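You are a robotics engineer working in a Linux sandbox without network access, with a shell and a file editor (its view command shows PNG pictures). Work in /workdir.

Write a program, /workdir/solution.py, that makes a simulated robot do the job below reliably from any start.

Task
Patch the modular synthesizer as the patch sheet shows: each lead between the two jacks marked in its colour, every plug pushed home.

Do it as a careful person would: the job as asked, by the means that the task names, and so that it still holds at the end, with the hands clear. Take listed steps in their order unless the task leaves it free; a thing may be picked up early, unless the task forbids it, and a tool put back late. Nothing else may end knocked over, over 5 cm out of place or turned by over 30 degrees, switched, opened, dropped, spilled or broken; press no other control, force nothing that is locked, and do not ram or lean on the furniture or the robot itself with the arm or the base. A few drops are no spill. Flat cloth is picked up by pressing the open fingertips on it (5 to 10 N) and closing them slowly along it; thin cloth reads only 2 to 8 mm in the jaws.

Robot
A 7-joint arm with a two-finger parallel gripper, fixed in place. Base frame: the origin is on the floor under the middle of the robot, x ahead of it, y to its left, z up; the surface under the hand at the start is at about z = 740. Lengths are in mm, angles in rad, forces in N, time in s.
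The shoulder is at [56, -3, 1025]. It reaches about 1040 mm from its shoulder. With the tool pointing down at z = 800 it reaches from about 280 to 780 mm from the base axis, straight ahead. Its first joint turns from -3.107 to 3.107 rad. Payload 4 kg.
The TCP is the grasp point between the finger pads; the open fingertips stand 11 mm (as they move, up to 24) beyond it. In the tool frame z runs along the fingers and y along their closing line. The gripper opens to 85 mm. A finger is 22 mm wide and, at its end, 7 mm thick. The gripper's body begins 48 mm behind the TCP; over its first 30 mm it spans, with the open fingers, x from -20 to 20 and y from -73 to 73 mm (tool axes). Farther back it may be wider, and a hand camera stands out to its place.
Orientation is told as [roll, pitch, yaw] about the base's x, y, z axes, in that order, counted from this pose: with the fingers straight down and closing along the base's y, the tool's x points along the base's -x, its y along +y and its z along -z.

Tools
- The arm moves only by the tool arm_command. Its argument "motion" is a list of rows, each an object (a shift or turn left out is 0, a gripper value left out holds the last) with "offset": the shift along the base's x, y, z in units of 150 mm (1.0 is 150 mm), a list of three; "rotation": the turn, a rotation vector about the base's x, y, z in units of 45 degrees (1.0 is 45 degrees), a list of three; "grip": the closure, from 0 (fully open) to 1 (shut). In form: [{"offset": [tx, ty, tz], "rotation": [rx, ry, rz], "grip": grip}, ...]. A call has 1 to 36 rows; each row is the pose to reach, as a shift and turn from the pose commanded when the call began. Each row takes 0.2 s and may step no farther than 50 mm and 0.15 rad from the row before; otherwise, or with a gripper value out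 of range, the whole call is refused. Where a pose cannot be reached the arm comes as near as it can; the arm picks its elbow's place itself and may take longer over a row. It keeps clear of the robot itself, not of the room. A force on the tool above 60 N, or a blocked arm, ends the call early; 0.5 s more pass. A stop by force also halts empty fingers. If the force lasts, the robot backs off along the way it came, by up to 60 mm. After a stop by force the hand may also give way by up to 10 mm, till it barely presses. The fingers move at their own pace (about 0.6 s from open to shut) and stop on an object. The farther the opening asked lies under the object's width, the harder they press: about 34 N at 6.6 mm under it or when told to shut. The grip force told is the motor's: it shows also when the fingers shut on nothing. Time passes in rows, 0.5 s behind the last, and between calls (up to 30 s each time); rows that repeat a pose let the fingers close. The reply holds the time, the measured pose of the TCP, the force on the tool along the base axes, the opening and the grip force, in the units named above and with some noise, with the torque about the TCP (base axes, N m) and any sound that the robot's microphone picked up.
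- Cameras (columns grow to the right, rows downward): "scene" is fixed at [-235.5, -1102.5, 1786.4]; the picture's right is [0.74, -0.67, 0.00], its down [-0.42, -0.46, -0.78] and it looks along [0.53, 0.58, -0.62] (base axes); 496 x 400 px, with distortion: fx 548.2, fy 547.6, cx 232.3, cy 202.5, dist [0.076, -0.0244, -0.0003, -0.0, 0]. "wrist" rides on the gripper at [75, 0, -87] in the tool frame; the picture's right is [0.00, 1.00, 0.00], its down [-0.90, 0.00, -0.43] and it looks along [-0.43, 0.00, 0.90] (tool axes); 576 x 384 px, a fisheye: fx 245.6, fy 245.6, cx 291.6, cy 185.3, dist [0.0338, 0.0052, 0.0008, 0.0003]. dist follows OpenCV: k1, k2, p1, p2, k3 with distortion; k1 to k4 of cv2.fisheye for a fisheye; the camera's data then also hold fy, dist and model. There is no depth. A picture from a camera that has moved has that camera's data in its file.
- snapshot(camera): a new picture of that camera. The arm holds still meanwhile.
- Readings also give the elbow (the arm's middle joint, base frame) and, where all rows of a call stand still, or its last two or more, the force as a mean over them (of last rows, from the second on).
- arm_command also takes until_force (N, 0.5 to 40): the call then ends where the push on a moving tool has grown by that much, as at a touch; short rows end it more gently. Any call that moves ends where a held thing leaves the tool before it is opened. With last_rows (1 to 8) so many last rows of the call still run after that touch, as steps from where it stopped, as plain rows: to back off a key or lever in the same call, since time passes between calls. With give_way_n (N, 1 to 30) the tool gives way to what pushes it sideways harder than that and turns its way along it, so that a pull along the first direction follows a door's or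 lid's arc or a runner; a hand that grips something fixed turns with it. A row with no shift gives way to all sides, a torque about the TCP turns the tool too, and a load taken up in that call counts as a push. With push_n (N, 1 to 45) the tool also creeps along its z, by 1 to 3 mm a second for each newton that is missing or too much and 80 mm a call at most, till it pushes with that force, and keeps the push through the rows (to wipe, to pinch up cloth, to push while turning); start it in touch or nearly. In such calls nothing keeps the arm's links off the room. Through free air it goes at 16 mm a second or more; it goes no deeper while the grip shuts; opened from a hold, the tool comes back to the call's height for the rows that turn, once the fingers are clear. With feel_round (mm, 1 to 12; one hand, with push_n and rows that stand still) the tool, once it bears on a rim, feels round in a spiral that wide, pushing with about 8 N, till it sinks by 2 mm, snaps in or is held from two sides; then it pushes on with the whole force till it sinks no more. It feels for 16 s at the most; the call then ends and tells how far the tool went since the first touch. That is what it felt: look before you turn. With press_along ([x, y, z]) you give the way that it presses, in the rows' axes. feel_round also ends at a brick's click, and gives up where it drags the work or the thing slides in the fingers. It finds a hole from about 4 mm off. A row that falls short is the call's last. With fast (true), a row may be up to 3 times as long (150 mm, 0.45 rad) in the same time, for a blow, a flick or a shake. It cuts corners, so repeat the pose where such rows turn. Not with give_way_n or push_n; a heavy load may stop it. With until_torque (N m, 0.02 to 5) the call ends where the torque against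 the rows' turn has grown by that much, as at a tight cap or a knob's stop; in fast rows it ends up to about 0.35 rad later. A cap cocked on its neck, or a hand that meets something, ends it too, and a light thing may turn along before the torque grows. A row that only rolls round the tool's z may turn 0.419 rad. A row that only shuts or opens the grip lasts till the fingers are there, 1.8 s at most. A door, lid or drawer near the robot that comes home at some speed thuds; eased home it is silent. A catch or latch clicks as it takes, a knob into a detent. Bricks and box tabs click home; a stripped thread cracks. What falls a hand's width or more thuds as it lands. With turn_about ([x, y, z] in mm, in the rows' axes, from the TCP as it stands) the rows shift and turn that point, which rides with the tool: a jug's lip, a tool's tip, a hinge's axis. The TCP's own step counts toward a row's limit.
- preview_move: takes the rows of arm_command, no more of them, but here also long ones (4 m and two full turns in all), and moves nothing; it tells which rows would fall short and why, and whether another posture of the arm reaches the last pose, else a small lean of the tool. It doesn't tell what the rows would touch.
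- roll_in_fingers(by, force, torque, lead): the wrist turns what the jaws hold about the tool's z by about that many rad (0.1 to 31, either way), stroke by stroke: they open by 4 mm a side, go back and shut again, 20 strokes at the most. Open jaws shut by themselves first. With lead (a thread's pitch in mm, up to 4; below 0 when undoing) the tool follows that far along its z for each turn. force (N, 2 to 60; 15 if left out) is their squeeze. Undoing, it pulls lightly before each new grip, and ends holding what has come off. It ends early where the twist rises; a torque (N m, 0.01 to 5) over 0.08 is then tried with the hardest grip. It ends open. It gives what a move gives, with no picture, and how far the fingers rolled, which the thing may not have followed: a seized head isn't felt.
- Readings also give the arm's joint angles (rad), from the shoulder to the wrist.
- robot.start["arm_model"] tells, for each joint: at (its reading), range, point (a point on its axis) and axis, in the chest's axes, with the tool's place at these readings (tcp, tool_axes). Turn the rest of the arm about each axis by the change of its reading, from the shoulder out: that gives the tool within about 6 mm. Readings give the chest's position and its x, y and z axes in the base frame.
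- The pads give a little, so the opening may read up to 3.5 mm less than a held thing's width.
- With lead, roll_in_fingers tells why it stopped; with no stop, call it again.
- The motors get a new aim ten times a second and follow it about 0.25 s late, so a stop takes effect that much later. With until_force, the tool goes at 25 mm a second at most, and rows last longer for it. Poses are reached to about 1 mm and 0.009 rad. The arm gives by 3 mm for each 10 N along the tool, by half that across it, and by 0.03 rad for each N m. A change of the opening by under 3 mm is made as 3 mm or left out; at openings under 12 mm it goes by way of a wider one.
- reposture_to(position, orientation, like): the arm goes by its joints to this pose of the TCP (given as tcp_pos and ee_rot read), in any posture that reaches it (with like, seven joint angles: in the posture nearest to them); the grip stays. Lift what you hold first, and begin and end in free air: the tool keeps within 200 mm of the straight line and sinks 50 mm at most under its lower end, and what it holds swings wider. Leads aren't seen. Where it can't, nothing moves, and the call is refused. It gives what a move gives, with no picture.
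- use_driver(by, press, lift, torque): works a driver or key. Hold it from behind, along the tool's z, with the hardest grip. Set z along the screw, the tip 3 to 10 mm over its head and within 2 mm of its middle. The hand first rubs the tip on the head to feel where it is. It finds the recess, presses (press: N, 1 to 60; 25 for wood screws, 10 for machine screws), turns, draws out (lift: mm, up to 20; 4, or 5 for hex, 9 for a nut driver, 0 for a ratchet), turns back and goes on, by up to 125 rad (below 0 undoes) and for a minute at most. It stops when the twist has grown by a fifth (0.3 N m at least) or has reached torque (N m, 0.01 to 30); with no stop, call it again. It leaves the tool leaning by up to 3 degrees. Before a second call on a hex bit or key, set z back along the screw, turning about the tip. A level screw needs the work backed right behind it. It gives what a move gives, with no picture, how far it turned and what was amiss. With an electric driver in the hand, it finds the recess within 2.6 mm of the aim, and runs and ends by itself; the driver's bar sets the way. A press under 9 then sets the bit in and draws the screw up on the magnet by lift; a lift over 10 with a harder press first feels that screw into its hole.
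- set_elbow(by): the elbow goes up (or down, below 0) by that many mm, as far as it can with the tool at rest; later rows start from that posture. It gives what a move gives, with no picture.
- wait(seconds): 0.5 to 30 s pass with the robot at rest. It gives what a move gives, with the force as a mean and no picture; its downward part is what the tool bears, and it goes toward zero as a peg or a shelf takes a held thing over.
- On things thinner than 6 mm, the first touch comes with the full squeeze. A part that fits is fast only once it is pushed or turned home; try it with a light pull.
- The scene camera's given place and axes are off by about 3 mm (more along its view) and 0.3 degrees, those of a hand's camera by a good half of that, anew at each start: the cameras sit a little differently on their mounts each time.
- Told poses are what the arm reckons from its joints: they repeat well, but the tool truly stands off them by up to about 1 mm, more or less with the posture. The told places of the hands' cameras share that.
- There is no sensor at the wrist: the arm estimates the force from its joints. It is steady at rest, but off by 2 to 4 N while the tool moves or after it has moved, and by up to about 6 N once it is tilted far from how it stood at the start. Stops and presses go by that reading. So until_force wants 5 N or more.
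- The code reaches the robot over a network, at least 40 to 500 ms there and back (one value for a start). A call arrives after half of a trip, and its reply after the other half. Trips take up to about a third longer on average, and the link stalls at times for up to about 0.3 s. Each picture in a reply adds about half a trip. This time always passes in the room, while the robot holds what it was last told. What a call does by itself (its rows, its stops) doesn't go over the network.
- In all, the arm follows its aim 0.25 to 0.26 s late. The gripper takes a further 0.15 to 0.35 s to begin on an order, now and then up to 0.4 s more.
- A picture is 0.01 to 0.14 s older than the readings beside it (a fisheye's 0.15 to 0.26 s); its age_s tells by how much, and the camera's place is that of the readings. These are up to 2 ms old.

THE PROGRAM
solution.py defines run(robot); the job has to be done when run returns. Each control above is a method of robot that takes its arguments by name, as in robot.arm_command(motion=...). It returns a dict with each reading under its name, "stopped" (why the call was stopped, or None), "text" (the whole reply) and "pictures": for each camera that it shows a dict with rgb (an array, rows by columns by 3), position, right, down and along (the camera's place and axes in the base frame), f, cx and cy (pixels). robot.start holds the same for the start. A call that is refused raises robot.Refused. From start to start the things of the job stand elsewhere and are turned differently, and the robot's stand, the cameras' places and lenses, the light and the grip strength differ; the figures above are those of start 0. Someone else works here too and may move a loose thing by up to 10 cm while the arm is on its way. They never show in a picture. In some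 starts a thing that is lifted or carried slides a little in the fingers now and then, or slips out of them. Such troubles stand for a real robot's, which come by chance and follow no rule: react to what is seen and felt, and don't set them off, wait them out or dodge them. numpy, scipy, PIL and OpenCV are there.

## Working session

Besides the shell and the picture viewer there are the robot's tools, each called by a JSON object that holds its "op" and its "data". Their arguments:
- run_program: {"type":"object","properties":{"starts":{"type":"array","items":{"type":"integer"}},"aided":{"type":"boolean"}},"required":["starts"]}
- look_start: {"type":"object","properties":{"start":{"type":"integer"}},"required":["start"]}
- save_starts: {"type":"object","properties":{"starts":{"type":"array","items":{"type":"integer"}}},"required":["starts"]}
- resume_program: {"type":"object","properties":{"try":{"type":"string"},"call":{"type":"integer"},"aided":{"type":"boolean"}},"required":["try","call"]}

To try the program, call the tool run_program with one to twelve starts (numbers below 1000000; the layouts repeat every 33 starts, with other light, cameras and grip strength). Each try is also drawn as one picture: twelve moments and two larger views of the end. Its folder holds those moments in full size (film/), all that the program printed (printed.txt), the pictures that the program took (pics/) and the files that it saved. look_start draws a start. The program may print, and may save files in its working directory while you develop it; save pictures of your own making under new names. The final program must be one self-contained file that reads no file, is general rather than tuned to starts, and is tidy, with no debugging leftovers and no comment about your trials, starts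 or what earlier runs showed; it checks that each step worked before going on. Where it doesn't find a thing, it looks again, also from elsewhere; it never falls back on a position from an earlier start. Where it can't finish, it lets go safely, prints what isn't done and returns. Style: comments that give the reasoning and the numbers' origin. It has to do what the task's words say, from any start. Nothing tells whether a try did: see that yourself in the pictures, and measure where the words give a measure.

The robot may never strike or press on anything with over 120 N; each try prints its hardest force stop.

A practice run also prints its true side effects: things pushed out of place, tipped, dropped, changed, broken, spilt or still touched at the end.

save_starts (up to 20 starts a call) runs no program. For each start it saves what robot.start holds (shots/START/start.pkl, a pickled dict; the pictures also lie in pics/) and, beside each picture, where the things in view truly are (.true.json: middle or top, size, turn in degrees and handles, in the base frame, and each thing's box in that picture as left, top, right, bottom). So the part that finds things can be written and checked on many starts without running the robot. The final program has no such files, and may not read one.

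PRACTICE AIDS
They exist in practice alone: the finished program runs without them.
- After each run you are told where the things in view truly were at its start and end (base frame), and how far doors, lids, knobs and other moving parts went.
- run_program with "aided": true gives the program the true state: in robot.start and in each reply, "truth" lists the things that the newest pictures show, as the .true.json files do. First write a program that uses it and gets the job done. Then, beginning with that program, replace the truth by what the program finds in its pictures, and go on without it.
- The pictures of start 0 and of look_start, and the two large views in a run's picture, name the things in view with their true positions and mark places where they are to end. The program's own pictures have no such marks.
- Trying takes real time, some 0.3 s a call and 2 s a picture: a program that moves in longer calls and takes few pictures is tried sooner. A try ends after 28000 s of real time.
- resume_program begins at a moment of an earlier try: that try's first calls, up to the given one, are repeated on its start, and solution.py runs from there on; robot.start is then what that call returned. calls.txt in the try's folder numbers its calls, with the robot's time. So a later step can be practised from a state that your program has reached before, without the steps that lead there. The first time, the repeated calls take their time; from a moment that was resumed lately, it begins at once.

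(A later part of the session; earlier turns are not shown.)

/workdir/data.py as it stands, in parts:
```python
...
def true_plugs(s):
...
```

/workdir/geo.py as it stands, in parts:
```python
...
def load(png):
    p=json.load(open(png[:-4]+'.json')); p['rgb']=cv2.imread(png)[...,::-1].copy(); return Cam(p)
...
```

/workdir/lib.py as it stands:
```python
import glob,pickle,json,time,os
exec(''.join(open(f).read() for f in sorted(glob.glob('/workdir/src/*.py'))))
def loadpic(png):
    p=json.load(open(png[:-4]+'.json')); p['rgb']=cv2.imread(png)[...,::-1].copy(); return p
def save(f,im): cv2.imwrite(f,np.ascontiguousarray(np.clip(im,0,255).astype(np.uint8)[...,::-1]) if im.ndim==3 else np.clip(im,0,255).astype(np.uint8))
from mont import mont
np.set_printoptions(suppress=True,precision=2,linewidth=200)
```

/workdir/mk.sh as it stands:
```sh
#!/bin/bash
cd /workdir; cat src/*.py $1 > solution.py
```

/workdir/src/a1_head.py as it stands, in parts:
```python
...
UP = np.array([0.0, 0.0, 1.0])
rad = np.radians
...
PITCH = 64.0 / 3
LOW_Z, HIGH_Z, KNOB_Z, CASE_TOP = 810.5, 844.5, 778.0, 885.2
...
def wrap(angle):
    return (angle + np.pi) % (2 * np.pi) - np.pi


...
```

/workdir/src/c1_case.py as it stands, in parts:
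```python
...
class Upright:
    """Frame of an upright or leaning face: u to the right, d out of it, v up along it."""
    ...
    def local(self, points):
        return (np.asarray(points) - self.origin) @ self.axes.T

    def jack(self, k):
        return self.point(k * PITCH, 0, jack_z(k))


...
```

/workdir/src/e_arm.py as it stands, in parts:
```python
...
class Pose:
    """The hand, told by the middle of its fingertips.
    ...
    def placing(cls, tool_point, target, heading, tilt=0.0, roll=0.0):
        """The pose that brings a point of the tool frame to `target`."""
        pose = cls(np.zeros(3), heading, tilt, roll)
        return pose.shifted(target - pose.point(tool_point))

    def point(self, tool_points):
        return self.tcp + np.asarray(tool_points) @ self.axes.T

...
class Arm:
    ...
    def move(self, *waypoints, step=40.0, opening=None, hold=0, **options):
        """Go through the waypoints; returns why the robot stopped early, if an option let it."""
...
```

```bash
cd /workdir; for s in 33 34 44; do echo "== $s"; grep -B1 -E "^(pushed|picked|room|slip)" runs/010_start$s/log.txt | grep -v '^--' | awk '/^pushed|^picked|^room|^slip/{print; next} /first touch/{match($0,/mean force: \[[^]]*\]/); a=substr($0,RSTART,RLENGTH); match($0,/first touch: \[[^]]*\]/); print "      ", $1, a, substr($0,RSTART,RLENGTH)}' | head -90 | cut -c1-140; done
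```

```text
== 33
picked w=10.8 rise 0.0 level 748.0 middle [ 3.9 -0.4 23.8] tilt 10 roll 5
slip -2.0 w=10.8
room 4.0 roll 0
       t=71.0 mean force: [-8.95, 0.33, 2.19] first touch: [6.8, 0.3, 1.6]
pushed 6 16 snap=False off=[ 0.1  6.1 -1.7]
       t=85.6 mean force: [-11.03, -0.71, 0.69] first touch: [2.0, 0.8, -0.1]
pushed 6 19 snap=False off=[ 0.6  6.6 -4.2]
       t=99.2 mean force: [-12.18, -1.71, 1.54] first touch: [73.4, -19.5, -1.8]
pushed 6 22 snap=False off=[ 16.6 -67.1  -5.5]
picked w=10.3 rise -0.4 level 748.0 middle [ 2.9 -0.1 23.6] tilt 15 roll 0
slip -1.8 w=10.3
room 4.0 roll 0
       t=172.2 mean force: [-7.02, -1.38, 2.48] first touch: [6.0, 0.7, 0.9]
pushed 6 16 snap=False off=[ 0.3  6.2 -1.1]
       t=186.0 mean force: [-12.35, -2.11, 2.12] first touch: [45.3, -5.4, -1.8]
pushed 6 19 snap=False off=[ 10.  -34.2  -7.7]
       t=198.3 mean force: [-13.17, -2.47, 0.82] first touch: [69.0, -2.7, -1.5]
pushed 6 22 snap=False off=[  14.8 -102.    -9. ]
picked w=10.3 rise -0.3 level 748.0 middle [ 3.8  0.7 22.7] tilt 10 roll 0
slip -2.0 w=10.3
room 4.0 roll 0
       t=241.3 mean force: [-7.57, -0.43, 2.58] first touch: [6.4, 1.0, 1.1]
pushed 6 16 snap=False off=[-0.1  6.8 -1.5]
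       t=251.6 mean force: [-10.55, -3.4, 1.52] first touch: [24.4, -1.6, -1.8]
pushed 6 19 snap=False off=[  6.3 -14.1  -6.5]
       t=273.4 mean force: [-9.56, -2.98, 1.86] first touch: [71.6, 0.9, -1.7]
pushed 6 22 snap=False off=[ 16.3 -83.4  -8. ]
picked w=10.3 rise 0.2 level 740.0 middle [ 3.5 -0.1 22.5] tilt 10 roll 0
slip -2.0 w=10.3
room 3.9 roll 0
       t=336.9 mean force: [-7.33, -1.79, 2.31] first touch: [4.8, 1.5, 0.8]
pushed 6 16 snap=False off=[-0.   7.7 -0.3]
       t=348.8 mean force: [-10.51, -4.02, 1.08] first touch: [37.2, 0.9, -2.2]
pushed 6 19 snap=False off=[  9.2 -24.6  -6.3]
       t=362.0 mean force: [-10.76, -4.82, 1.44] first touch: [73.6, 9.3, -2.1]
pushed 6 22 snap=False off=[ 17.6 -97.3  -7.7]
picked w=10.3 rise -0.1 level 740.0 middle [ 3.4  0.6 22.7] tilt 10 roll 0
slip -1.2 w=10.3
room 4.0 roll 0
       t=408.2 mean force: [-6.98, -1.06, 1.71] first touch: [5.4, 2.4, 0.6]
pushed 6 16 snap=False off=[-0.7  8.  -0.3]
       t=420.0 mean force: [-9.09, -4.91, 0.57] first touch: [38.0, 8.4, -2.1]
pushed 6 19 snap=False off=[  8.5 -25.7  -6.8]
       t=431.8 mean force: [-8.01, -5.61, 0.66] first touch: [60.3, 20.4, -1.6]
pushed 6 22 snap=False off=[ 14.3 -88.6  -7. ]
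picked w=10.3 rise -0.0 level 740.0 middle [ 3.1 -0.4 22.4] tilt 10 roll 0
slip -1.5 w=10.3
room 4.0 roll -15
       t=502.0 mean force: [-6.77, -2.77, 2.48] first touch: [4.7, 3.7, 0.9]
pushed 6 16 snap=False off=[-0.8  7.2 -0.2]
       t=513.7 mean force: [-9.14, -6.46, 1.55] first touch: [38.1, 14.2, -2.8]
pushed 6 19 snap=False off=[  9.7 -29.8  -6.2]
       t=527.7 mean force: [-8.18, -7.69, 1.37] first touch: [61.9, 31.4, -1.6]
pushed 6 22 snap=False off=[ 16.  -98.5  -7.1]
picked w=11.2 rise -0.0 level 740.0 middle [ 3.4  0.  23.2] tilt 10 roll 0
slip -1.0 w=10.8
room 4.0 roll 0
       t=578.5 mean force: [-5.34, -4.01, 1.39] first touch: [5.7, 7.2, 1.4]
pushed 4 16 snap=False off=[-1.9  6.5 -0.8]
       t=592.9 mean force: [-5.91, -7.07, 0.58] first touch: [0.4, 1.5, 0.3]
pushed 4 19 snap=False off=[-1.5  6.5 -2.4]
       t=600.3 mean force: [-6.52, -6.23, 0.64] first touch: [0.9, 0.1, 0.0]
pushed 4 22 snap=False off=[-1.5  6.8 -3.4]
picked w=10.3 rise -0.2 level 748.0 middle [ 3.1 -0.3 22.3] tilt 10 roll 0
slip -2.0 w=10.3
room 3.5 roll 15
       t=3513.7 mean force: [-4.93, -5.03, 1.79] first touch: [4.3, 4.1, 0.7]
pushed -6 16 snap=False off=[-0.9  6.  -0.8]
       t=3525.4 mean force: [-7.67, -7.48, 0.84] first touch: [10.6, 25.1, -0.7]
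pushed -6 19 snap=False off=[ -9.  -18.1  -3.9]
       t=3540.1 mean force: [-8.39, -8.15, 1.14] first touch: [32.5, 63.2, -3.2]
pushed -6 22 snap=True off=[-19.3 -89.5  -4.9]
picked w=10.8 rise -0.2 level 748.0 middle [ 2.2  0.1 22.3] tilt 10 roll 0
slip -1.2 w=10.8
room 1.0 roll 0
picked w=10.3 rise -0.5 level 748.0 middle [ 3.8  0.  22.7] tilt 10 roll 0
slip -1.8 w=10.3
room 1.0 roll 0
picked w=10.3 rise -0.4 level 748.0 middle [ 3.3 -0.2 22.5] tilt 10 roll 0
slip -2.0 w=10.3
room 1.0 roll 0
picked w=10.3 rise -0.5 level 748.0 middle [ 2.6 -0.5 22.6] tilt 10 roll 0
slip -2.0 w=10.3
room 1.0 roll 0
picked w=10.3 rise -0.2 level 740.0 middle [ 3.2 -0.2 22.6] tilt 10 roll 0
slip -1.5 w=10.3
room 1.0 roll 0
== 34
picked w=10.9 rise -0.3 level 748.0 middle [ 2.7  0.7 26.2] tilt 15 roll 8
slip -1.8 w=10.9
room 4.0 roll 0
       t=65.0 mean force: [-5.53, 5.16, 0.94] first touch: [8.5, -8.9, 0.2]
pushed 6 16 snap=True off=[-0.2  1.9 -4. ]
picked w=10.9 rise -0.5 level 748.0 middle [ 3.1 -0.2 24. ] tilt 10 roll 5
slip -2.0 w=10.9
room 4.0 roll 0
       t=95.7 mean force: [-3.76, 4.77, 2.55] first touch: [6.7, -8.1, 3.4]
pushed 4 16 snap=False off=[ 0.1  6.5 -1.4]
       t=104.4 mean force: [-5.11, 5.25, 1.24] first touch: [0.2, -0.4, -0.7]
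pushed 4 19 snap=False off=[ 0.3  6.5 -2.6]
       t=121.9 mean force: [-8.49, 7.41, -0.04] first touch: [34.0, -67.9, -1.5]
pushed 4 22 snap=True off=[ 17.8 -65.4  -5. ]
picked w=10.4 rise -0.0 level 748.0 middle [ 2.6 -0.4 22.4] tilt 10 roll 0
slip -2.2 w=10.4
room 1.0 roll 0
       t=168.8 mean force: [-5.86, 5.0, 1.1] first touch: [0.9, 1.4, 1.0]
pushed 2 16 snap=False off=[13.4 -3.  -6. ]
picked w=11.2 rise 0.2 level 748.0 middle [ 2.5  0.7 22.5] tilt 10 roll 0
slip -1.2 w=11.2
room 1.0 roll 0
       t=220.9 mean force: [-6.01, 4.64, 0.09] first touch: [0.6, -1.1, 7.2]
pushed 2 16 snap=False off=[15.3 -4.6  0.4]
picked w=10.9 rise -0.2 level 748.0 middle [ 2.6  0.1 23.2] tilt 10 roll 5
slip -1.0 w=10.9
room 1.0 roll 0
       t=287.9 mean force: [-5.71, 4.66, 0.21] first touch: [-1.0, -3.2, 10.7]
pushed 2 16 snap=False off=[18.7 -4.9  3.6]
picked w=10.4 rise 0.2 level 748.0 middle [ 3.6 -0.3 22.3] tilt 10 roll 0
slip -1.5 w=10.4
room 1.0 roll 0
       t=340.6 mean force: [-6.41, 5.5, 0.36] first touch: [0.5, -2.2, 2.8]
pushed 2 16 snap=False off=[16.1 -5.  -3.9]
picked w=10.4 rise -0.1 level 748.0 middle [ 3.9  0.4 22.4] tilt 10 roll 0
slip -3.2 w=10.4
room 1.0 roll 0
       t=415.3 mean force: [-6.13, 4.33, 0.24] first touch: [2.8, 2.5, 11.0]
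pushed 2 16 snap=False off=[13.8 -4.2  3.1]
== 44
picked w=10.9 rise 0.2 level 748.0 middle [ 3.7 -0.5 24.2] tilt 10 roll 5
slip 0.8 w=10.9
room 4.0 roll 0
       t=92.7 mean force: [-7.85, 2.57, 2.55] first touch: [9.3, -1.5, 1.7]
pushed 6 16 snap=False off=[-0.2  4.3 -0.6]
       t=96.3 mean force: [-7.57, 3.42, 2.24] first touch: [5.6, 2.1, 4.4]
pushed 6 19 snap=False off=[-2.9 -1.4  4.1]
       t=114.3 mean force: [-8.69, 2.86, 0.22] first touch: [0.5, 1.2, -0.2]
pushed 6 22 snap=False off=[-6.  -9.3  3.4]
picked w=10.6 rise -0.7 level 748.0 middle [ 3.3 -0.1 24. ] tilt 15 roll 0
slip 0.0 w=10.6
room 4.0 roll 0
       t=186.5 mean force: [-8.22, 3.82, 4.51] first touch: [9.7, -2.0, 3.9]
pushed 6 16 snap=False off=[-0.9 13.9  6.1]
picked w=10.6 rise -0.6 level 748.0 middle [ 2.5 -0.7 23.4] tilt 15 roll 0
slip 0.0 w=10.6
room 4.0 roll 0
       t=225.2 mean force: [-5.78, 4.25, 4.71] first touch: [9.3, -1.6, 4.5]
pushed 6 16 snap=False off=[-1.6 14.   6.2]
picked w=10.6 rise -0.8 level 748.0 middle [ 3.   0.  22.5] tilt 10 roll 0
slip -0.2 w=10.6
room 4.0 roll 0
       t=283.7 mean force: [-6.27, 2.73, 0.22] first touch: [6.1, -0.9, 1.1]
pushed 6 16 snap=False off=[-0.4  4.9 -1.1]
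       t=297.5 mean force: [-8.85, 1.87, -0.97] first touch: [6.1, -3.7, 0.5]
pushed 6 19 snap=False off=[ 1.5  0.1 -3.3]
       t=305.2 mean force: [-7.77, 1.53, 0.61] first touch: [3.1, -1.7, -0.4]
pushed 6 22 snap=False off=[ 2.1 -2.6 -4.4]
picked w=10.6 rise -0.7 level 748.0 middle [ 3.5  0.4 22.5] tilt 10 roll 0
slip -0.5 w=10.6
room 4.0 roll 0
       t=397.2 mean force: [-6.22, 1.93, -0.47] first touch: [10.6, -1.3, 1.4]
pushed 2 16 snap=True off=[-0.4  0.8 -1.5]
picked w=11.2 rise -0.7 level 740.0 middle [ 4.   0.8 23.2] tilt 10 roll 0
slip -1.2 w=10.9
room 4.0 roll 0
       t=456.8 mean force: [-6.99, 1.55, 1.5] first touch: [5.2, -0.7, 0.7]
pushed -2 16 snap=False off=[-0.2  5.9 -1.1]
       t=474.2 mean force: [-7.95, 3.05, -0.31] first touch: [1.3, -0.8, -1.4]
pushed -2 19 snap=False off=[-0.   4.7 -3.2]
       t=481.5 mean force: [-9.06, 8.77, 3.42] first touch: [1.4, 4.5, -1.4]
pushed -2 22 snap=False off=[ 0.2  3.8 -3.7]
picked w=10.9 rise -0.4 level 740.0 middle [ 4.2  0.9 22.3] tilt 10 roll 0
slip -1.5 w=10.9
room 4.0 roll 0
       t=526.4 mean force: [-5.57, 1.6, 1.58] first touch: [6.9, -1.2, 1.7]
pushed -2 16 snap=False off=[ 0.2  7.  -0.3]
       t=539.1 mean force: [-7.62, 1.53, -0.75] first touch: [1.8, -0.3, 1.2]
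pushed -2 19 snap=False off=[-0.1  7.  -1.8]
       t=550.6 mean force: [-9.88, 3.32, 0.3] first touch: [12.9, 3.0, -0.3]
pushed -2 22 snap=False off=[-4.1 -1.5 -6.3]
picked w=11.2 rise -0.4 level 740.0 middle [ 3.5  0.1 22.4] tilt 10 roll 0
slip -1.8 w=11.2
room 4.0 roll 0
       t=617.9 mean force: [-6.48, 1.44, 2.85] first touch: [8.1, -1.3, 1.1]
pushed -2 16 snap=False off=[-0.1  4.6 -0.9]
       t=635.3 mean force: [-7.18, 2.73, -0.51] first touch: [0.3, -1.1, -1.0]
pushed -2 19 snap=False off=[-0.   4.2 -2. ]
       t=648.5 mean force: [-7.49, 4.47, -1.39] first touch: [1.6, 1.1, 1.8]
pushed -2 22 snap=False off=[ 0.1  4.1 -2.2]
picked w=10.9 rise -0.6 level 740.0 middle [ 3.7 -0.5 22.5] tilt 10 roll 0
slip -1.5 w=10.9
room 4.0 roll 0
       t=693.2 mean force: [-4.94, 0.11, 2.29] first touch: [8.7, -1.4, 1.4]
pushed -2 16 snap=False off=[ 0.3  4.9 -1.2]
       t=710.6 mean force: [-8.22, 2.04, 1.05] first touch: [1.5, 0.0, -1.2]
pushed -2 19 snap=False off=[ 0.2  5.3 -4.4]
       t=718.2 mean force: [-8.23, 4.12, -0.68] first touch: [1.1, 0.2, 0.8]
pushed -2 22 snap=False off=[ 0.2  5.  -4.5]
picked w=11.2 rise -0.7 level 740.0 middle [ 3.3 -0.6 22.6] tilt 10 roll 0
slip -1.5 w=11.2
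room 4.0 roll 0
       t=786.5 mean force: [-6.15, 2.11, 1.92] first touch: [10.7, -1.7, 1.1]
pushed -2 16 snap=True off=[-0.3  0.5 -1.8]
picked w=10.6 rise -0.6 level 748.0 middle [ 4.1  0.5 22.5] tilt 10 roll 0
slip 0.0 w=10.6
room 4.0 roll 0
       t=819.3 mean force: [-6.83, 2.78, 2.55] first touch: [11.3, -2.2, 1.6]
pushed 5 16 snap=True off=[-0.5  0.4 -1.5]
picked w=10.6 rise -0.5 level 740.0 middle [ 3.2 -0.5 22.1] tilt 10 roll 0
slip -1.5 w=10.6
room 4.0 roll 0
       t=904.0 mean force: [-7.53, 2.18, 0.67] first touch: [6.2, -1.2, 1.2]
pushed 0 16 snap=False off=[-0.5  6.1 -0.7]
       t=912.0 mean force: [-9.52, 3.1, -0.27] first touch: [1.0, -0.1, 0.9]
pushed 0 19 snap=False off=[-0.4  6.2 -1.3]
       t=924.3 mean force: [-10.44, 2.44, -2.94] first touch: [2.1, -0.2, -0.1]
pushed 0 22 snap=False off=[-0.1  6.7 -3.8]
picked w=10.6 rise -0.5 level 740.0 middle [ 3.6  0.4 22.6] tilt 10 roll 0
slip -1.5 w=10.6
```

```bash
cd /workdir; cat > exp/common.py <<'EOF'


def setup(robot):
    global arm, case, tip, show, at, HOLE
    arm = Arm(robot); arm.opening = 0
    case = Upright(493.6, -113.6, rad(0.69))
    tip = np.array([3.9, 0, 23.8]) + 28 * np.array([np.cos(rad(10)), 0, np.sin(rad(10))])
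    HOLE = case.jack(6) + [0, -0.2, -1.0]
    def show(tag):
        p = arm.pose
        print(tag, "tip", (case.local(p.point(tip)) - [6 * PITCH, 0, LOW_Z]).round(1), "aim", (case.local(arm.aim.point(tip)) - [6 * PITCH, 0, LOW_Z]).round(1),
              "h/t/r", np.degrees([p.heading, p.tilt, p.roll]).round(1),
              "F", (arm.force @ case.axes.T).round(1), "T", arm.reply["wrist_torque"], "w", arm.width, arm.heard, (arm.reply["stopped"] or "")[:50])
    def at(depth, yaw=0, pitch=0, dz=0, du=0, roll=0):
        return Pose.placing(tip, HOLE + depth * case.inward + dz * UP + du * case.right, case.heading + rad(yaw), rad(10 + pitch), rad(roll))
EOF
cat > exp/e3.py <<'EOF'


def run(robot):
    setup(robot)
    show("start")
    arm.move(at(17, dz=2.5), step=3, hold=1); show("loaded")
    for yaw, pitch in ((0, 2), (0, 4), (0, 0), (0, -2), (0, -4), (0, 0), (2, 0), (4, 0), (0, 0), (-2, 0), (-4, 0), (0, 0)):
        arm.move(at(17, yaw, pitch, dz=2.5), hold=1); show(f"wiggle {yaw} {pitch}")
        if "snap" in arm.heard:
            break
EOF
./mk.sh "exp/common.py exp/e3.py"
```

```text
(no output)
```

{"op": "resume_program", "data": {"try": "011_start33", "call": 33}}

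```text
start 33: the program ran to its end; ended at 81 s after 7 calls; force stops 0; side effects: modular green a is still touched; picture: runs/013_start33/film.png
truly, at the start (base frame, mm): red synthesizer lead middle [381.0, 107.0, 750.0]; red mini jack plug middle [504.0, 122.0, 753.0], turned -90.0 degrees; red mini jack plug middle [504.0, 92.0, 753.0], turned -90.0 degrees; orange synthesizer lead middle [381.0, -542.0, 750.0]; orange mini jack plug middle [504.0, -527.0, 753.0], turned -90.0 degrees; orange mini jack plug middle [504.0, -557.0, 753.0], turned -90.0 degrees; blue synthesizer lead middle [381.0, -426.0, 750.0]; blue mini jack plug middle [504.0, -411.0, 753.0], turned -90.0 degrees; blue mini jack plug middle [504.0, -441.0, 753.0], turned -90.0 degrees; purple synthesizer lead middle [381.0, -484.0, 750.0]; purple mini jack plug middle [504.0, -469.0, 753.0], turned -90.0 degrees; purple mini jack plug middle [504.0, -499.0, 753.0], turned -90.0 degrees; yellow synthesizer lead middle [381.0, 165.0, 750.0]; yellow mini jack plug middle [504.0, 180.0, 753.0], turned -90.0 degrees; yellow mini jack plug middle [504.0, 150.0, 753.0], turned -90.0 degrees; green synthesizer lead middle [381.0, -368.0, 750.0]
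truly, at the end (base frame, mm): red synthesizer lead middle [381.0, 107.0, 750.0]; red mini jack plug middle [504.0, 122.0, 753.0], turned -90.0 degrees; red mini jack plug middle [504.0, 92.0, 753.0], turned -90.0 degrees; orange synthesizer lead middle [381.0, -542.0, 750.0]; orange mini jack plug middle [504.0, -527.0, 753.0], turned -90.0 degrees; orange mini jack plug middle [504.0, -557.0, 753.0], turned -90.0 degrees; blue synthesizer lead middle [381.0, -426.0, 750.0]; blue mini jack plug middle [504.0, -411.0, 753.0], turned -90.0 degrees; blue mini jack plug middle [504.0, -441.0, 753.0], turned -90.0 degrees; purple synthesizer lead middle [381.0, -484.0, 750.0]; purple mini jack plug middle [504.0, -469.0, 753.0], turned -90.0 degrees; purple mini jack plug middle [504.0, -499.0, 753.0], turned -90.0 degrees; yellow synthesizer lead middle [381.0, 165.0, 750.0]; yellow mini jack plug middle [504.0, 180.0, 753.0], turned -90.0 degrees; yellow mini jack plug middle [504.0, 150.0, 753.0], turned -90.0 degrees; green synthesizer lead middle [363.0, -286.0, 762.0]
start tip [ 0.1 -8.6 -0.9] aim [ 0.1 -8.6 -0.9] h/t/r [ 0.8  9.9 -0.1] F [1.  1.7 1.8] T [0.1, -0.04, 0.17] w 10.8  
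loaded tip [ 0.2 -9.2 -1.3] aim [  0.2 -17.    1.5] h/t/r [0.4 9.1 0.4] F [ 0.2 13.3  2.6] T [0.17, 0.04, 0.21] w 10.8  
wiggle 0 2 tip [ 0.2 -9.6 -1. ] aim [  0.2 -17.    1.5] h/t/r [ 0.2 11.2  0.1] F [ 0.3 12.6  2. ] T [0.23, 0.1, 0.18] w 10.8  
wiggle 0 4 tip [ 0.4 -9.8 -0.6] aim [  0.2 -17.    1.5] h/t/r [ 0.4 12.8  0.2] F [ 0.6 12.7  2.9] T [0.14, 0.18, 0.17] w 10.8  
wiggle 0 0 tip [ 0.1 -9.7 -1. ] aim [  0.2 -17.    1.5] h/t/r [0.2 9.4 0.1] F [ 0.9 11.9  0.5] T [0.15, 0.12, 0.18] w 10.8  
wiggle 0 -2 tip [ 0.4 -9.8 -1.3] aim [  0.2 -17.    1.5] h/t/r [0.3 7.3 0.3] F [-0.1 11.3  1.3] T [0.08, 0.03, 0.05] w 10.8  
wiggle 0 -4 tip [ 0.5 -9.7 -1.7] aim [  0.2 -17.    1.5] h/t/r [0.2 5.3 0.2] F [ 0.2 11.6 -0.5] T [0.0, -0.21, 0.19] w 10.8  
wiggle 0 0 tip [  0.1 -12.7  -1.3] aim [  0.2 -17.    1.5] h/t/r [0.5 9.4 0.4] F [-0.3  7.1  1.1] T [-0.06, 0.13, 0.02] w 10.8 heard: snap
```

```bash
cd /workdir; cat > exp/e4.py <<'EOF'


def run(robot):
    setup(robot)
    rng = np.random.default_rng(1)
    patterns = {"N": (0, 0, 0), "P": (3.5, 0, 0), "T": (0, 0, 6), "C": (3, 1, 4)}
    for trial in range(5):
        err = rng.uniform(-1, 1, 4) * [0.8, 1.5, 1.5, 1.5]
        for name, (p, y, r) in patterns.items():
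            arm.move(at(-5), step=8)
            arm.move(at(-3, err[0], err[1], err[2], err[3]), hold=1)
            t0 = arm.reply["t"]
            arm.move(push_n=9, feel_round=5, press_along=case.inward.tolist())
            t1 = arm.reply["t"]
            felt = arm.pose.point(tip)
            f0 = arm.force @ case.axes.T
            depth = -case.local(felt)[1]
            tilt = np.degrees(arm.pose.tilt)
            if depth < 5 or "snap" in arm.heard:
                show(f"{name} felt only"); continue
            over, cycles, forces = 6.0, 0, []
            while cycles < 4:
                cycles += 1
                rows = [Pose.placing(tip, felt + over * (case.inward + 0.3 * UP), case.heading + rad(err[0] + y * np.cos(a) * (a < 6)), rad(10 + err[1] + p * np.sin(a)), rad(r * np.sin(a)))
                        for a in np.arange(1, 7) * np.pi / 3]
                arm.move(*rows, hold=1)
                forces.append((arm.force @ case.axes.T).round().astype(int).tolist())
                if "snap" in arm.heard:
                    break
                over += min(2, 0.6 * (13 - forces[-1][1]))
            print(trial, name, err.round(1), f"feel {t1 - t0:.1f}s depth {depth:.1f} tilt {tilt:.1f} cycles {cycles} snap {'snap' in arm.heard} end {-case.local(arm.pose.point(tip))[1]:.1f}", forces, arm.width)
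EOF
./mk.sh "exp/common.py exp/e4.py"
```

```text
(no output)
```

{"op": "resume_program", "data": {"try": "011_start33", "call": 33}}

```text
start 33: the program ran to its end; ended at 346 s after 122 calls; force stops 0; side effects: modular green a is still touched; picture: runs/014_start33/film.png
truly, at the start (base frame, mm): red synthesizer lead middle [381.0, 107.0, 750.0]; red mini jack plug middle [504.0, 122.0, 753.0], turned -90.0 degrees; red mini jack plug middle [504.0, 92.0, 753.0], turned -90.0 degrees; orange synthesizer lead middle [381.0, -542.0, 750.0]; orange mini jack plug middle [504.0, -527.0, 753.0], turned -90.0 degrees; orange mini jack plug middle [504.0, -557.0, 753.0], turned -90.0 degrees; blue synthesizer lead middle [381.0, -426.0, 750.0]; blue mini jack plug middle [504.0, -411.0, 753.0], turned -90.0 degrees; blue mini jack plug middle [504.0, -441.0, 753.0], turned -90.0 degrees; purple synthesizer lead middle [381.0, -484.0, 750.0]; purple mini jack plug middle [504.0, -469.0, 753.0], turned -90.0 degrees; purple mini jack plug middle [504.0, -499.0, 753.0], turned -90.0 degrees; yellow synthesizer lead middle [381.0, 165.0, 750.0]; yellow mini jack plug middle [504.0, 180.0, 753.0], turned -90.0 degrees; yellow mini jack plug middle [504.0, 150.0, 753.0], turned -90.0 degrees; green synthesizer lead middle [381.0, -368.0, 750.0]
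truly, at the end (base frame, mm): red synthesizer lead middle [381.0, 107.0, 750.0]; red mini jack plug middle [504.0, 122.0, 753.0], turned -90.0 degrees; red mini jack plug middle [504.0, 92.0, 753.0], turned -90.0 degrees; orange synthesizer lead middle [381.0, -542.0, 750.0]; orange mini jack plug middle [504.0, -527.0, 753.0], turned -90.0 degrees; orange mini jack plug middle [504.0, -557.0, 753.0], turned -90.0 degrees; blue synthesizer lead middle [381.0, -426.0, 750.0]; blue mini jack plug middle [504.0, -411.0, 753.0], turned -90.0 degrees; blue mini jack plug middle [504.0, -441.0, 753.0], turned -90.0 degrees; purple synthesizer lead middle [381.0, -484.0, 750.0]; purple mini jack plug middle [504.0, -469.0, 753.0], turned -90.0 degrees; purple mini jack plug middle [504.0, -499.0, 753.0], turned -90.0 degrees; yellow synthesizer lead middle [381.0, 165.0, 750.0]; yellow mini jack plug middle [504.0, 180.0, 753.0], turned -90.0 degrees; yellow mini jack plug middle [504.0, 150.0, 753.0], turned -90.0 degrees; green synthesizer lead middle [363.0, -284.0, 762.0]
depth 8.6 tilt 9.6 cycles 4 snap False end 9.2 [[-1, 10, 2], [0, 12, 2], [1, 13, 2], [1, 13, 2]] 10.8
0 P [ 0.   1.4 -1.1  1.3] feel 3.3s depth 8.7 tilt 9.9 cycles 3 snap True end 14.1 [[1, 11, 3], [0, 10, 3], [1, 7, 0]] 10.8
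0 T [ 0.   1.4 -1.1  1.3] feel 3.4s depth 9.1 tilt 9.2 cycles 3 snap True end 14.3 [[0, 9, 3], [1, 10, 0], [1, 6, -1]] 10.3
0 C [ 0.   1.4 -1.1  1.3] feel 3.6s depth 9.1 tilt 9.7 cycles 3 snap True end 14.2 [[0, 10, 1], [3, 10, 2], [2, 7, 0]] 10.3
1 N [-0.3 -0.2  1.  -0.3] feel 7.4s depth 9.2 tilt 7.4 cycles 4 snap False end 10.0 [[-1, 9, 1], [-1, 12, 3], [-1, 13, 2], [-1, 13, 2]] 10.3
1 P [-0.3 -0.2  1.  -0.3] feel 3.2s depth 9.4 tilt 7.8 cycles 3 snap True end 14.5 [[0, 9, 3], [0, 11, 2], [1, 8, 0]] 10.3
1 T [-0.3 -0.2  1.  -0.3] feel 7.4s depth 9.7 tilt 8.5 cycles 2 snap True end 14.5 [[-1, 10, 3], [1, 5, 0]] 10.3
1 C [-0.3 -0.2  1.  -0.3] feel 6.9s depth 9.7 tilt 8.0 cycles 2 snap True end 14.2 [[0, 10, 4], [0, 7, 2]] 10.3
2 N [ 0.1 -1.4  0.8  0.1] feel 3.1s depth 9.4 tilt 6.8 cycles 4 snap False end 9.9 [[0, 11, 3], [0, 13, 3], [0, 13, 3], [0, 13, 3]] 10.3
2 P [ 0.1 -1.4  0.8  0.1] feel 2.9s depth 9.7 tilt 7.0 cycles 4 snap True end 14.5 [[0, 11, 2], [0, 12, 3], [0, 11, 1], [1, 6, 0]] 10.3
2 T [ 0.1 -1.4  0.8  0.1] feel 3.4s depth 9.8 tilt 6.2 cycles 2 snap True end 14.1 [[2, 9, 1], [1, 7, 0]] 10.3
2 C [ 0.1 -1.4  0.8  0.1] feel 3.1s depth 9.7 tilt 7.2 cycles 3 snap True end 15.1 [[0, 10, 2], [-2, 11, 2], [-1, 7, -1]] 10.3
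3 N [-0.3  0.9 -0.6 -0.1] feel 7.1s depth 9.6 tilt 9.3 cycles 4 snap False end 10.6 [[-2, 11, 3], [-1, 12, 4], [-2, 13, 4], [-2, 13, 4]] 10.3
3 P [-0.3  0.9 -0.6 -0.1] feel 3.3s depth 10.1 tilt 8.9 cycles 3 snap True end 15.0 [[-2, 11, 2], [-1, 10, 2], [0, 6, 2]] 10.3
3 T [-0.3  0.9 -0.6 -0.1] feel 3.2s depth 10.0 tilt 9.5 cycles 3 snap True end 15.5 [[-1, 9, 2], [-2, 9, 0], [-1, 7, 1]] 10.3
3 C [-0.3  0.9 -0.6 -0.1] feel 8.6s depth 10.5 tilt 8.5 cycles 3 snap True end 15.6 [[1, 11, 1], [2, 10, 0], [1, 6, 0]] 10.3
4 N [-0.6 -0.3 -0.9 -0.7] feel 9.2s depth 10.6 tilt 8.1 cycles 4 snap False end 11.2 [[0, 9, 3], [0, 11, 2], [0, 13, 3], [0, 13, 3]] 10.3
4 P [-0.6 -0.3 -0.9 -0.7] feel 7.5s depth 10.3 tilt 7.9 cycles 3 snap True end 15.5 [[-2, 11, 3], [0, 11, 3], [0, 7, -1]] 10.3
4 T [-0.6 -0.3 -0.9 -0.7] feel 7.2s depth 10.6 tilt 8.5 cycles 2 snap True end 15.8 [[1, 10, 2], [1, 6, -1]] 10.3
4 C [-0.6 -0.3 -0.9 -0.7] feel 3.1s depth 10.4 tilt 9.2 cycles 3 snap True end 15.0 [[-1, 11, 2], [1, 10, 1], [1, 8, -1]] 10.3
```

```bash
cd /workdir; for s in 33 34 44; do echo "== $s"; grep -c "TROUBLE" runs/010_start$s/log.txt; grep "TROUBLE" runs/010_start$s/log.txt | cut -c1-90 | sort | uniq -c; grep -B3 "fell short" runs/010_start$s/log.txt | cut -c1-330 | head -16;  tail -3 runs/010_start$s/log.txt | cut -c1-330; done
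```

```text
== 33
103
      3 TROUBLE a finger came down on something
     20 TROUBLE no loose blue plug was found
     20 TROUBLE no loose orange plug was found
     20 TROUBLE no loose purple plug was found
     19 TROUBLE no loose red plug was found
      2 TROUBLE stopped in row 5: the force on the tool passed its limit at 73 N (the readings are
      1 TROUBLE stopped in row 5: the force on the tool passed its limit at 74 N (the readings are
      1 TROUBLE stopped in row 5: the force on the tool passed its limit at 75 N (the readings are
      1 TROUBLE stopped in row 5: the force on the tool passed its limit at 76 N (the readings are
      2 TROUBLE the arm fell short of its aim
      6 TROUBLE the green plug did not snap into its jack
      6 TROUBLE the green plug is not where it was seen
      2 TROUBLE the yellow plug is not where it was seen
   t=431.8 p=[720.1, -232.0, 829.8] f=[2.9, -19.4, -1.6] w=10.3 j=[-0.4, 1.3, -0.1, 0.3, 0.0, 1.6, 1.0]  mean force: [-8.01, -5.61, 0.66] out of reach, approached as far as the arm can: row 1 (row 1: joint 4 at its end (1 is at the shoulder); short by 0.0 mm and 0.0 rad) the tool went since the first touch: [60.3, 20.4, -1.6]
pushed 6 22 snap=False off=[ 14.3 -88.6  -7. ]
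   t=436.8 p=[606.9, -253.8, 832.9] f=[0.5, 0.7, 1.2] w=10.3 j=[-0.6, 0.8, -0.2, 1.3, -0.0, 0.9, 1.0]  
TROUBLE the arm fell short of its aim
--
   t=3279.0 p=[353.1, -90.7, 936.7] f=[-1.0, 0.8, 2.3] w=85.1 j=[-0.2, 0.1, 0.3, 2.2, -0.3, 0.9, 1.5]  
   t=3282.5 p=[193.5, 167.8, 936.4] f=[0.3, 0.7, 1.5] w=85.1 j=[0.2, -0.2, -0.6, 2.4, -0.2, 0.8, 0.3]  
   t=3285.6 p=[202.3, 43.8, 936.5] f=[-0.7, 0.0, 1.7] w=85.1 j=[-0.5, -0.4, -0.3, 2.5, -0.3, 0.9, 1.2]  out of reach, approached as far as the arm can: row 5 (row 5: the arm would meet the robot's body; short by 11.0 mm and 0.0 rad)
TROUBLE the arm fell short of its aim
case 0.92 [662.5 -56.1] 30.36
   t=4256.4 p=[494.4, -27.4, 928.9] f=[0.3, 0.9, 2.7] w=24.9 j=[-0.8, 0.5, -1.0, 1.9, 0.5, 0.9, 0.2]  stops so far: 5, the hardest at 76 N
case 0.94 [662.9 -56.7] 30.05
== 34
5
      5 TROUBLE the blue plug did not snap into its jack
   t=422.3 p=[147.0, -558.6, 802.6] f=[0.4, -1.8, -1.0] w=10.4 j=[-1.0, 0.8, 0.7, 1.6, -0.6, 0.7, -0.1]  
   t=424.1 p=[146.8, -560.8, 782.9] f=[1.9, -2.4, 4.6] w=10.4 j=[-1.0, 0.9, 0.6, 1.6, -0.6, 0.7, -0.1]  
   t=426.3 p=[146.3, -561.1, 783.8] f=[1.4, 0.2, -0.7] w=18.4 j=[-1.0, 0.9, 0.6, 1.6, -0.6, 0.7, -0.1]  mean force: [1.58, 0.46, 0.04]
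== 44
35
      3 TROUBLE no way to draw the green plug into the open
      7 TROUBLE no way to draw the orange plug into the open
     12 TROUBLE the arm fell short of its aim
      4 TROUBLE the blue plug did not snap into its jack
      4 TROUBLE the green plug did not snap into its jack
      1 TROUBLE the green plug is not where it was seen
      1 TROUBLE the orange plug did not snap into its jack
      2 TROUBLE the purple plug did not snap into its jack
      1 TROUBLE the red plug did not snap into its jack
   t=334.5 p=[244.7, -54.3, 936.1] f=[0.1, 2.3, -0.5] w=85.1 j=[-0.2, -0.3, 0.1, 2.5, 0.0, 0.7, 0.1]  mean force: [0.06, 2.27, -0.49]
   t=335.5 p=[244.7, -54.3, 936.1] f=[0.0, 2.3, -0.5] w=85.1 j=[-0.2, -0.3, 0.1, 2.5, 0.0, 0.7, 0.1]  mean force: [0.1, 2.29, -0.48]
   t=337.1 p=[218.3, -38.1, 936.0] f=[0.4, 0.9, 0.3] w=85.1 j=[-0.4, -0.4, -0.1, 2.5, -0.1, 0.8, 0.2]  out of reach, approached as far as the arm can: row 2 (row 2: joint 4 at its end (1 is at the shoulder); short by 5.0 mm and 0.0 rad)
TROUBLE the arm fell short of its aim
   t=338.1 p=[218.6, -38.2, 936.1] f=[0.2, 1.2, 0.2] w=85.1 j=[-0.4, -0.4, -0.1, 2.5, -0.1, 0.8, 0.2]  mean force: [0.3, 1.05, 0.23]
   t=339.1 p=[218.6, -38.2, 936.2] f=[0.2, 1.0, 0.2] w=85.1 j=[-0.4, -0.4, -0.1, 2.5, -0.1, 0.8, 0.2]  mean force: [0.3, 1.02, 0.21]
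   t=340.3 p=[217.7, -37.8, 936.1] f=[0.5, 1.0, 0.6] w=85.1 j=[-0.5, -0.4, -0.1, 2.5, -0.1, 0.8, 0.3]  out of reach, approached as far as the arm can: row 2 (row 2: joint 4 at its end (1 is at the shoulder); short by 36.0 mm and 0.0 rad)
TROUBLE the arm fell short of its aim
   t=341.3 p=[217.8, -37.8, 936.1] f=[0.4, 1.1, 0.6] w=85.1 j=[-0.5, -0.4, -0.1, 2.5, -0.1, 0.8, 0.3]  mean force: [0.41, 1.06, 0.61]
   t=342.2 p=[217.8, -37.8, 936.1] f=[0.4, 1.0, 0.6] w=85.1 j=[-0.5, -0.4, -0.1, 2.5, -0.1, 0.8, 0.3]  mean force: [0.39, 1.02, 0.59]
   t=343.4 p=[217.8, -37.8, 936.1] f=[0.4, 1.0, 0.5] w=85.1 j=[-0.5, -0.4, -0.1, 2.5, -0.1, 0.8, 0.3]  out of reach, approached as far as the arm can: row 2 (row 2: joint 4 at its end (1 is at the shoulder); short by 37.0 mm and 0.0 rad)
TROUBLE the arm fell short of its aim
   t=344.4 p=[217.8, -37.8, 936.1] f=[0.4, 0.9, 0.6] w=85.1 j=[-0.5, -0.4, -0.1, 2.5, -0.1, 0.8, 0.3]  mean force: [0.39, 0.96, 0.57]
   t=345.4 p=[217.8, -37.8, 936.1] f=[0.4, 1.0, 0.6] w=85.1 j=[-0.5, -0.4, -0.1, 2.5, -0.1, 0.8, 0.3]  mean force: [0.36, 0.93, 0.58]
   t=346.7 p=[217.8, -37.8, 936.1] f=[0.4, 0.9, 0.5] w=85.1 j=[-0.5, -0.4, -0.1, 2.5, -0.1, 0.8, 0.3]  out of reach, approached as far as the arm can: row 2 (row 2: joint 4 at its end (1 is at the shoulder); short by 37.0 mm and 0.0 rad)
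TROUBLE the arm fell short of its aim
   t=1642.1 p=[560.5, 273.5, 853.5] f=[-26.3, -9.3, 42.7] w=10.6 j=[0.7, 0.7, 0.1, 1.5, 0.0, 0.8, -0.9]  
TROUBLE the arm fell short of its aim
   t=1647.0 p=[553.9, 454.5, 778.2] f=[-2.6, 0.0, 7.6] w=10.6 j=[0.8, 1.0, 0.1, 1.0, 0.1, 1.0, -0.8]  
```

```bash
cd /workdir; cat data.py t2.py; python3 - <<'EOF'
import json,glob
d=json.load(open(glob.glob('/workdir/shots/0/pics/*scene*.true.json')[0]))
print(type(d)); print([ (t['name']) for t in (d if isinstance(d,list) else d['things'])])
EOF
tail -5 runs/010_start34/printed.txt | cut -c1-300
```

```text
from lib import *
def true_plugs(s):
    T=json.load(open(f'shots/{s%33}/pics/000_scene.true.json'))['things']+json.load(open(f'shots/{s%33}/pics/000_wrist.true.json'))['things']
    x,y,h=pickle.load(open('cases.pkl','rb'))[s%33]; f=Upright(x,y,h)
    P={}
    for t in T:
        if 'plug' in t['name']:
            c=t['name'].split()[0]; p=np.array(t['centre'])+[0,0,.5]
            if not any(np.linalg.norm(p-q)<5 for q,_ in P.setdefault(c,[])): P[c].append((p,rad(t['yaw']+90)))
    for c in P: P[c].sort(key=lambda q:abs(f.local(q[0])[0]))
    for sg,order in ((1,('red','yellow','pink')),(-1,('green','blue','purple','orange'))):
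        k=next(i for i,c in enumerate(order) if len(P.get(c,[]))==2); p,h=P[order[k]][0]; stp=(P[order[k]][1][0]-p)
        stp=30*sg*unit(h+np.pi/2)
        for i,c in enumerate(order):
            if len(P.get(c,[]))<2: P[c]=[(p+stp*(2*(i-k)+j),h) for j in (0,1)]
    return P,f
def survey(s):
    fs=sorted(glob.glob(f'runs/008_start{s}/pics/*wrist.png'))
    return [View(loadpic(p),85 if i==0 else 24) for i,p in enumerate(fs)]
SS=(0,1,3,5,8,11,14,16)

def topdown(v,centre,heading,w,h,z=753.5,res=1.0,img=None):
    a,b=np.meshgrid(np.arange(-w/2,w/2,1/res),np.arange(h/2,-h/2,-1/res))
    pts=np.array([centre[0],centre[1],z])+a[...,None]*unit(heading-np.pi/2)+b[...,None]*unit(heading)
    return sample(v.rgb if img is None else img,v.pixel(pts))
from data import *
def case_corners(f): return np.array([f.point(u,d,z) for u in (-176,176) for d in (18,-135) for z in (740,890)])
BGR={'red':(0,0,255),'pink':(200,150,255),'yellow':(0,220,220),'orange':(0,128,255),'green':(0,200,0),'blue':(255,80,0),'purple':(200,0,160)}
def paint(g,only=None):
    im=np.zeros(g.rgb.shape,np.float32)+60*g.board[...,None]+20*g.seen[...,None]
    for c in BGR:
        if only in (None,c): im+=(g.share[c]*np.where(g.share[c]>.6,1,.5))[...,None]*np.array(BGR[c])
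    return im.clip(0,255).astype(np.uint8)
if __name__=='__main__':
  L=[]; G=[];B=[]
  for s in SS:
    P,f=true_plugs(s); V=survey(s)
    for i,cols in ((2,('red','yellow','pink')),(4,('green','blue','purple','orange'))):
        if i>=len(V): continue
        v=V[i]; t=time.time(); g=Ground(v,P[cols[1]][0][0]-50*f.inward,200,[case_corners(f)]); t1=time.time()-t
        im=paint(g)
        for c in cols:
            fs=g.plugs(c)
            for p in fs:
                for q in g.cable(c,p): cv2.circle(im,tuple(g.index(q.middle).round().astype(int)),1,(255,255,255),-1)
            ok=[min(p.distance(q-3*unit(h)) for q,h in P[c])<8 for p in fs]
            if sum(ok)!=2 or len(ok)!=2: print(s,c,ok)
            for *m,p in g.notes: (G if min(p.distance(q-3*unit(h)) for q,h in P[c])<8 else B).append([*map(float,m),list(TINTS).index(c),s])
            for p in fs:
                if g.cluttered(p.area(-15,9,8,21)) or g.cluttered(p.area(-15,9,-21,-8)) or g.cluttered(p.area(-20,14,-4,4),c): print('clutter',s,c,g.cluttered(p.area(-20,14,-4,4),c))
        if s in (3,8,16,11): L.append(im)
  G=np.array(G);B=np.array(B);B=B[B[:,4]>0]; print(t1,time.time()-t); print(G.min(0),G.max(0)); print(G[np.argsort(G[:,1])[:4]]); print(G[np.argsort(-G[:,2])[:4]]); B=B[(B[:,0]>.7)&(B[:,1]>.35)&(B[:,2]<.8)&(B[:,3]>.25)]; print(B)
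  mont(L,'v/s.png',4,1.1)
<class 'dict'>
['red synthesizer lead', 'red mini jack plug', 'red mini jack plug', 'orange synthesizer lead', 'orange mini jack plug', 'orange mini jack plug', 'blue synthesizer lead', 'blue mini jack plug', 'blue mini jack plug', 'purple synthesizer lead', 'purple mini jack plug', 'purple mini jack plug', 'yellow synthesizer lead', 'yellow mini jack plug', 'yellow mini jack plug', 'green synthesizer lead']
    self.arm.move(opening=max(18, self.arm.opening))
    ~~~~~~~~~~~~~^^^^^^^^^^^^^^^^^^^^^^^^^^^^^^^^^^^
  File "solution.py", line 680, in move
    raise Trouble("the arm fell short of its aim")
<run_path>.Trouble: the arm fell short of its aim
```

```bash
cd /workdir; cat > lay.py <<'EOF'
from data import *
for s in range(33):
    P,f=true_plugs(s)
    st=pickle.load(open(f'shots/{s}/start.pkl','rb'))
    sh=np.array(st['chest position'])+[*st['arm_model']['point'][0][:2],0]
    l=f.local(sh)
    def d(c): 
        p,h=P[c][0]; return f"{f.local(p)[0]:.0f},{f.local(p)[1]:.0f},{np.degrees(wrap(h-f.heading)):.0f}"
    print(s,f.xy.round(),f"{np.degrees(f.heading):.0f}",'shoulder u,d,z',l.round(),'red',d('red'),'pink',d('pink'),'green',d('green'),'orange',d('orange'))
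EOF
python3 lay.py
```

```text
0 [ 494. -113.] 1 shoulder u,d,z [-119.  432. 1025.] red -205,-13,-1 pink -325,-15,-1 green 238,-7,-1 orange 414,-5,-1
1 [ 366. -325.] -47 shoulder u,d,z [   3.  446. 1025.] red -216,-57,2 pink -335,-53,2 green 229,-45,4 orange 404,-57,4
2 [ 507. -416.] -45 shoulder u,d,z [  26.  610. 1025.] red -228,-36,-4 pink -347,-44,-4 green 214,-58,3 orange 389,-70,3
3 [402. 361.] 47 shoulder u,d,z [  -4.  497. 1025.] red -219,-72,-2 pink -339,-76,-2 green 220,-31,3 orange 395,-39,3
4 [ 362. -328.] -42 shoulder u,d,z [ -39.  444. 1025.] red -215,-76,-3 pink -335,-81,-3 green 224,-31,-2 orange 400,-26,-2
5 [ 347. -448.] -42 shoulder u,d,z [-137.  514. 1025.] red -214,-1,-3 pink -334,-6,-3 green 229,18,-3 orange 404,26,-3
6 [ 435. -358.] -39 shoulder u,d,z [ -46.  516. 1025.] red -232,-69,-6 pink -352,-83,-6 green 208,-20,-6 orange 383,-1,-6
7 [537. -39.] 5 shoulder u,d,z [ -79.  472. 1025.] red -225,-86,-5 pink -345,-96,-5 green 215,-26,-4 orange 390,-14,-4
8 [ 377. -396.] -44 shoulder u,d,z [ -66.  504. 1025.] red -205,-61,-1 pink -325,-63,-1 green 237,-45,3 orange 412,-54,3
9 [342. 429.] 49 shoulder u,d,z [  72.  508. 1025.] red -227,-64,-7 pink -346,-78,-7 green 215,-45,-4 orange 391,-34,-4
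10 [ 385. -351.] -43 shoulder u,d,z [ -36.  477. 1025.] red -216,-46,-4 pink -335,-55,-4 green 227,-25,-2 orange 402,-18,-2
11 [497. 127.] -10 shoulder u,d,z [ 201.  408. 1025.] red -219,-26,11 pink -337,-3,11 green 214,-96,10 orange 388,-127,10
12 [ 291. -397.] -42 shoulder u,d,z [-139.  437. 1025.] red -213,-78,-3 pink -333,-85,-3 green 229,-64,-3 orange 406,-54,-3
13 [490.  34.] -4 shoulder u,d,z [  65.  427. 1025.] red -209,-47,5 pink -328,-36,5 green 230,-81,4 orange 405,-93,4
14 [ 449. -217.] 1 shoulder u,d,z [-226.  383. 1025.] red -207,-60,-1 pink -327,-63,-1 green 235,-20,17 orange 403,-70,17
15 [ 430. -262.] -47 shoulder u,d,z [  91.  445. 1025.] red -226,-57,2 pink -346,-53,2 green 217,-71,2 orange 394,-77,2
16 [494. 397.] 47 shoulder u,d,z [ -51.  586. 1025.] red -209,-33,-2 pink -329,-38,-2 green 230,-18,-3 orange 406,-8,-3
17 [ 506. -411.] -42 shoulder u,d,z [  -5.  606. 1025.] red -217,-71,-1 pink -337,-73,-1 green 220,-46,-3 orange 396,-37,-3
18 [ 592. -108.] 1 shoulder u,d,z [-120.  529. 1025.] red -199,-17,-1 pink -319,-20,-1 green 244,-6,-1 orange 420,-2,-1
19 [ 359. -339.] -44 shoulder u,d,z [ -35.  450. 1025.] red -215,-51,-6 pink -335,-63,-6 green 216,-57,-1 orange 392,-55,-1
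20 [ 491. -170.] -2 shoulder u,d,z [-153.  438. 1025.] red -214,-55,2 pink -334,-50,2 green 228,-72,2 orange 404,-79,2
21 [ 443. -335.] -53 shoulder u,d,z [ 105.  499. 1025.] red -222,-22,8 pink -340,-6,8 green 218,-84,8 orange 392,-109,8
22 [512. 115.] -1 shoulder u,d,z [ 120.  450. 1025.] red -217,-31,-1 pink -336,-33,-1 green 215,-45,1 orange 391,-47,1
23 [529. -72.] -3 shoulder u,d,z [ -50.  472. 1025.] red -211,-15,1 pink -331,-13,1 green 227,-10,3 orange 402,-19,3
24 [ 434. -347.] -43 shoulder u,d,z [   5.  510. 1025.] red -228,-48,-7 pink -347,-62,-7 green 211,-29,4 orange 387,-43,4
25 [ 366. -340.] -45 shoulder u,d,z [ -21.  457. 1025.] red -225,-53,0 pink -345,-52,0 green 219,-66,-3 orange 394,-58,-3
26 [645. -21.] -8 shoulder u,d,z [  63.  582. 1025.] red -219,-28,8 pink -338,-10,8 green 219,-91,8 orange 393,-116,8
27 [ 438. -269.] -45 shoulder u,d,z [  77.  458. 1025.] red -216,-54,-4 pink -336,-62,-4 green 220,-48,-3 orange 396,-39,-3
28 [ 449. -340.] -45 shoulder u,d,z [  37.  515. 1025.] red -216,-45,0 pink -336,-44,0 green 225,-51,2 orange 401,-59,2
29 [578.  30.] 0 shoulder u,d,z [  26.  518. 1025.] red -211,-28,-0 pink -331,-29,-0 green 229,-31,1 orange 405,-34,1
30 [510.  27.] 3 shoulder u,d,z [   1.  451. 1025.] red -212,-56,-3 pink -332,-63,-3 green 229,-20,-2 orange 405,-12,-2
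31 [ 466. -217.] -2 shoulder u,d,z [-204.  413. 1025.] red -210,-31,2 pink -330,-27,2 green 231,-64,-3 orange 407,-55,-3
32 [ 454. -211.] -7 shoulder u,d,z [-161.  417. 1025.] red -207,-14,3 pink -327,-8,3 green 233,-79,7 orange 407,-100,7
```

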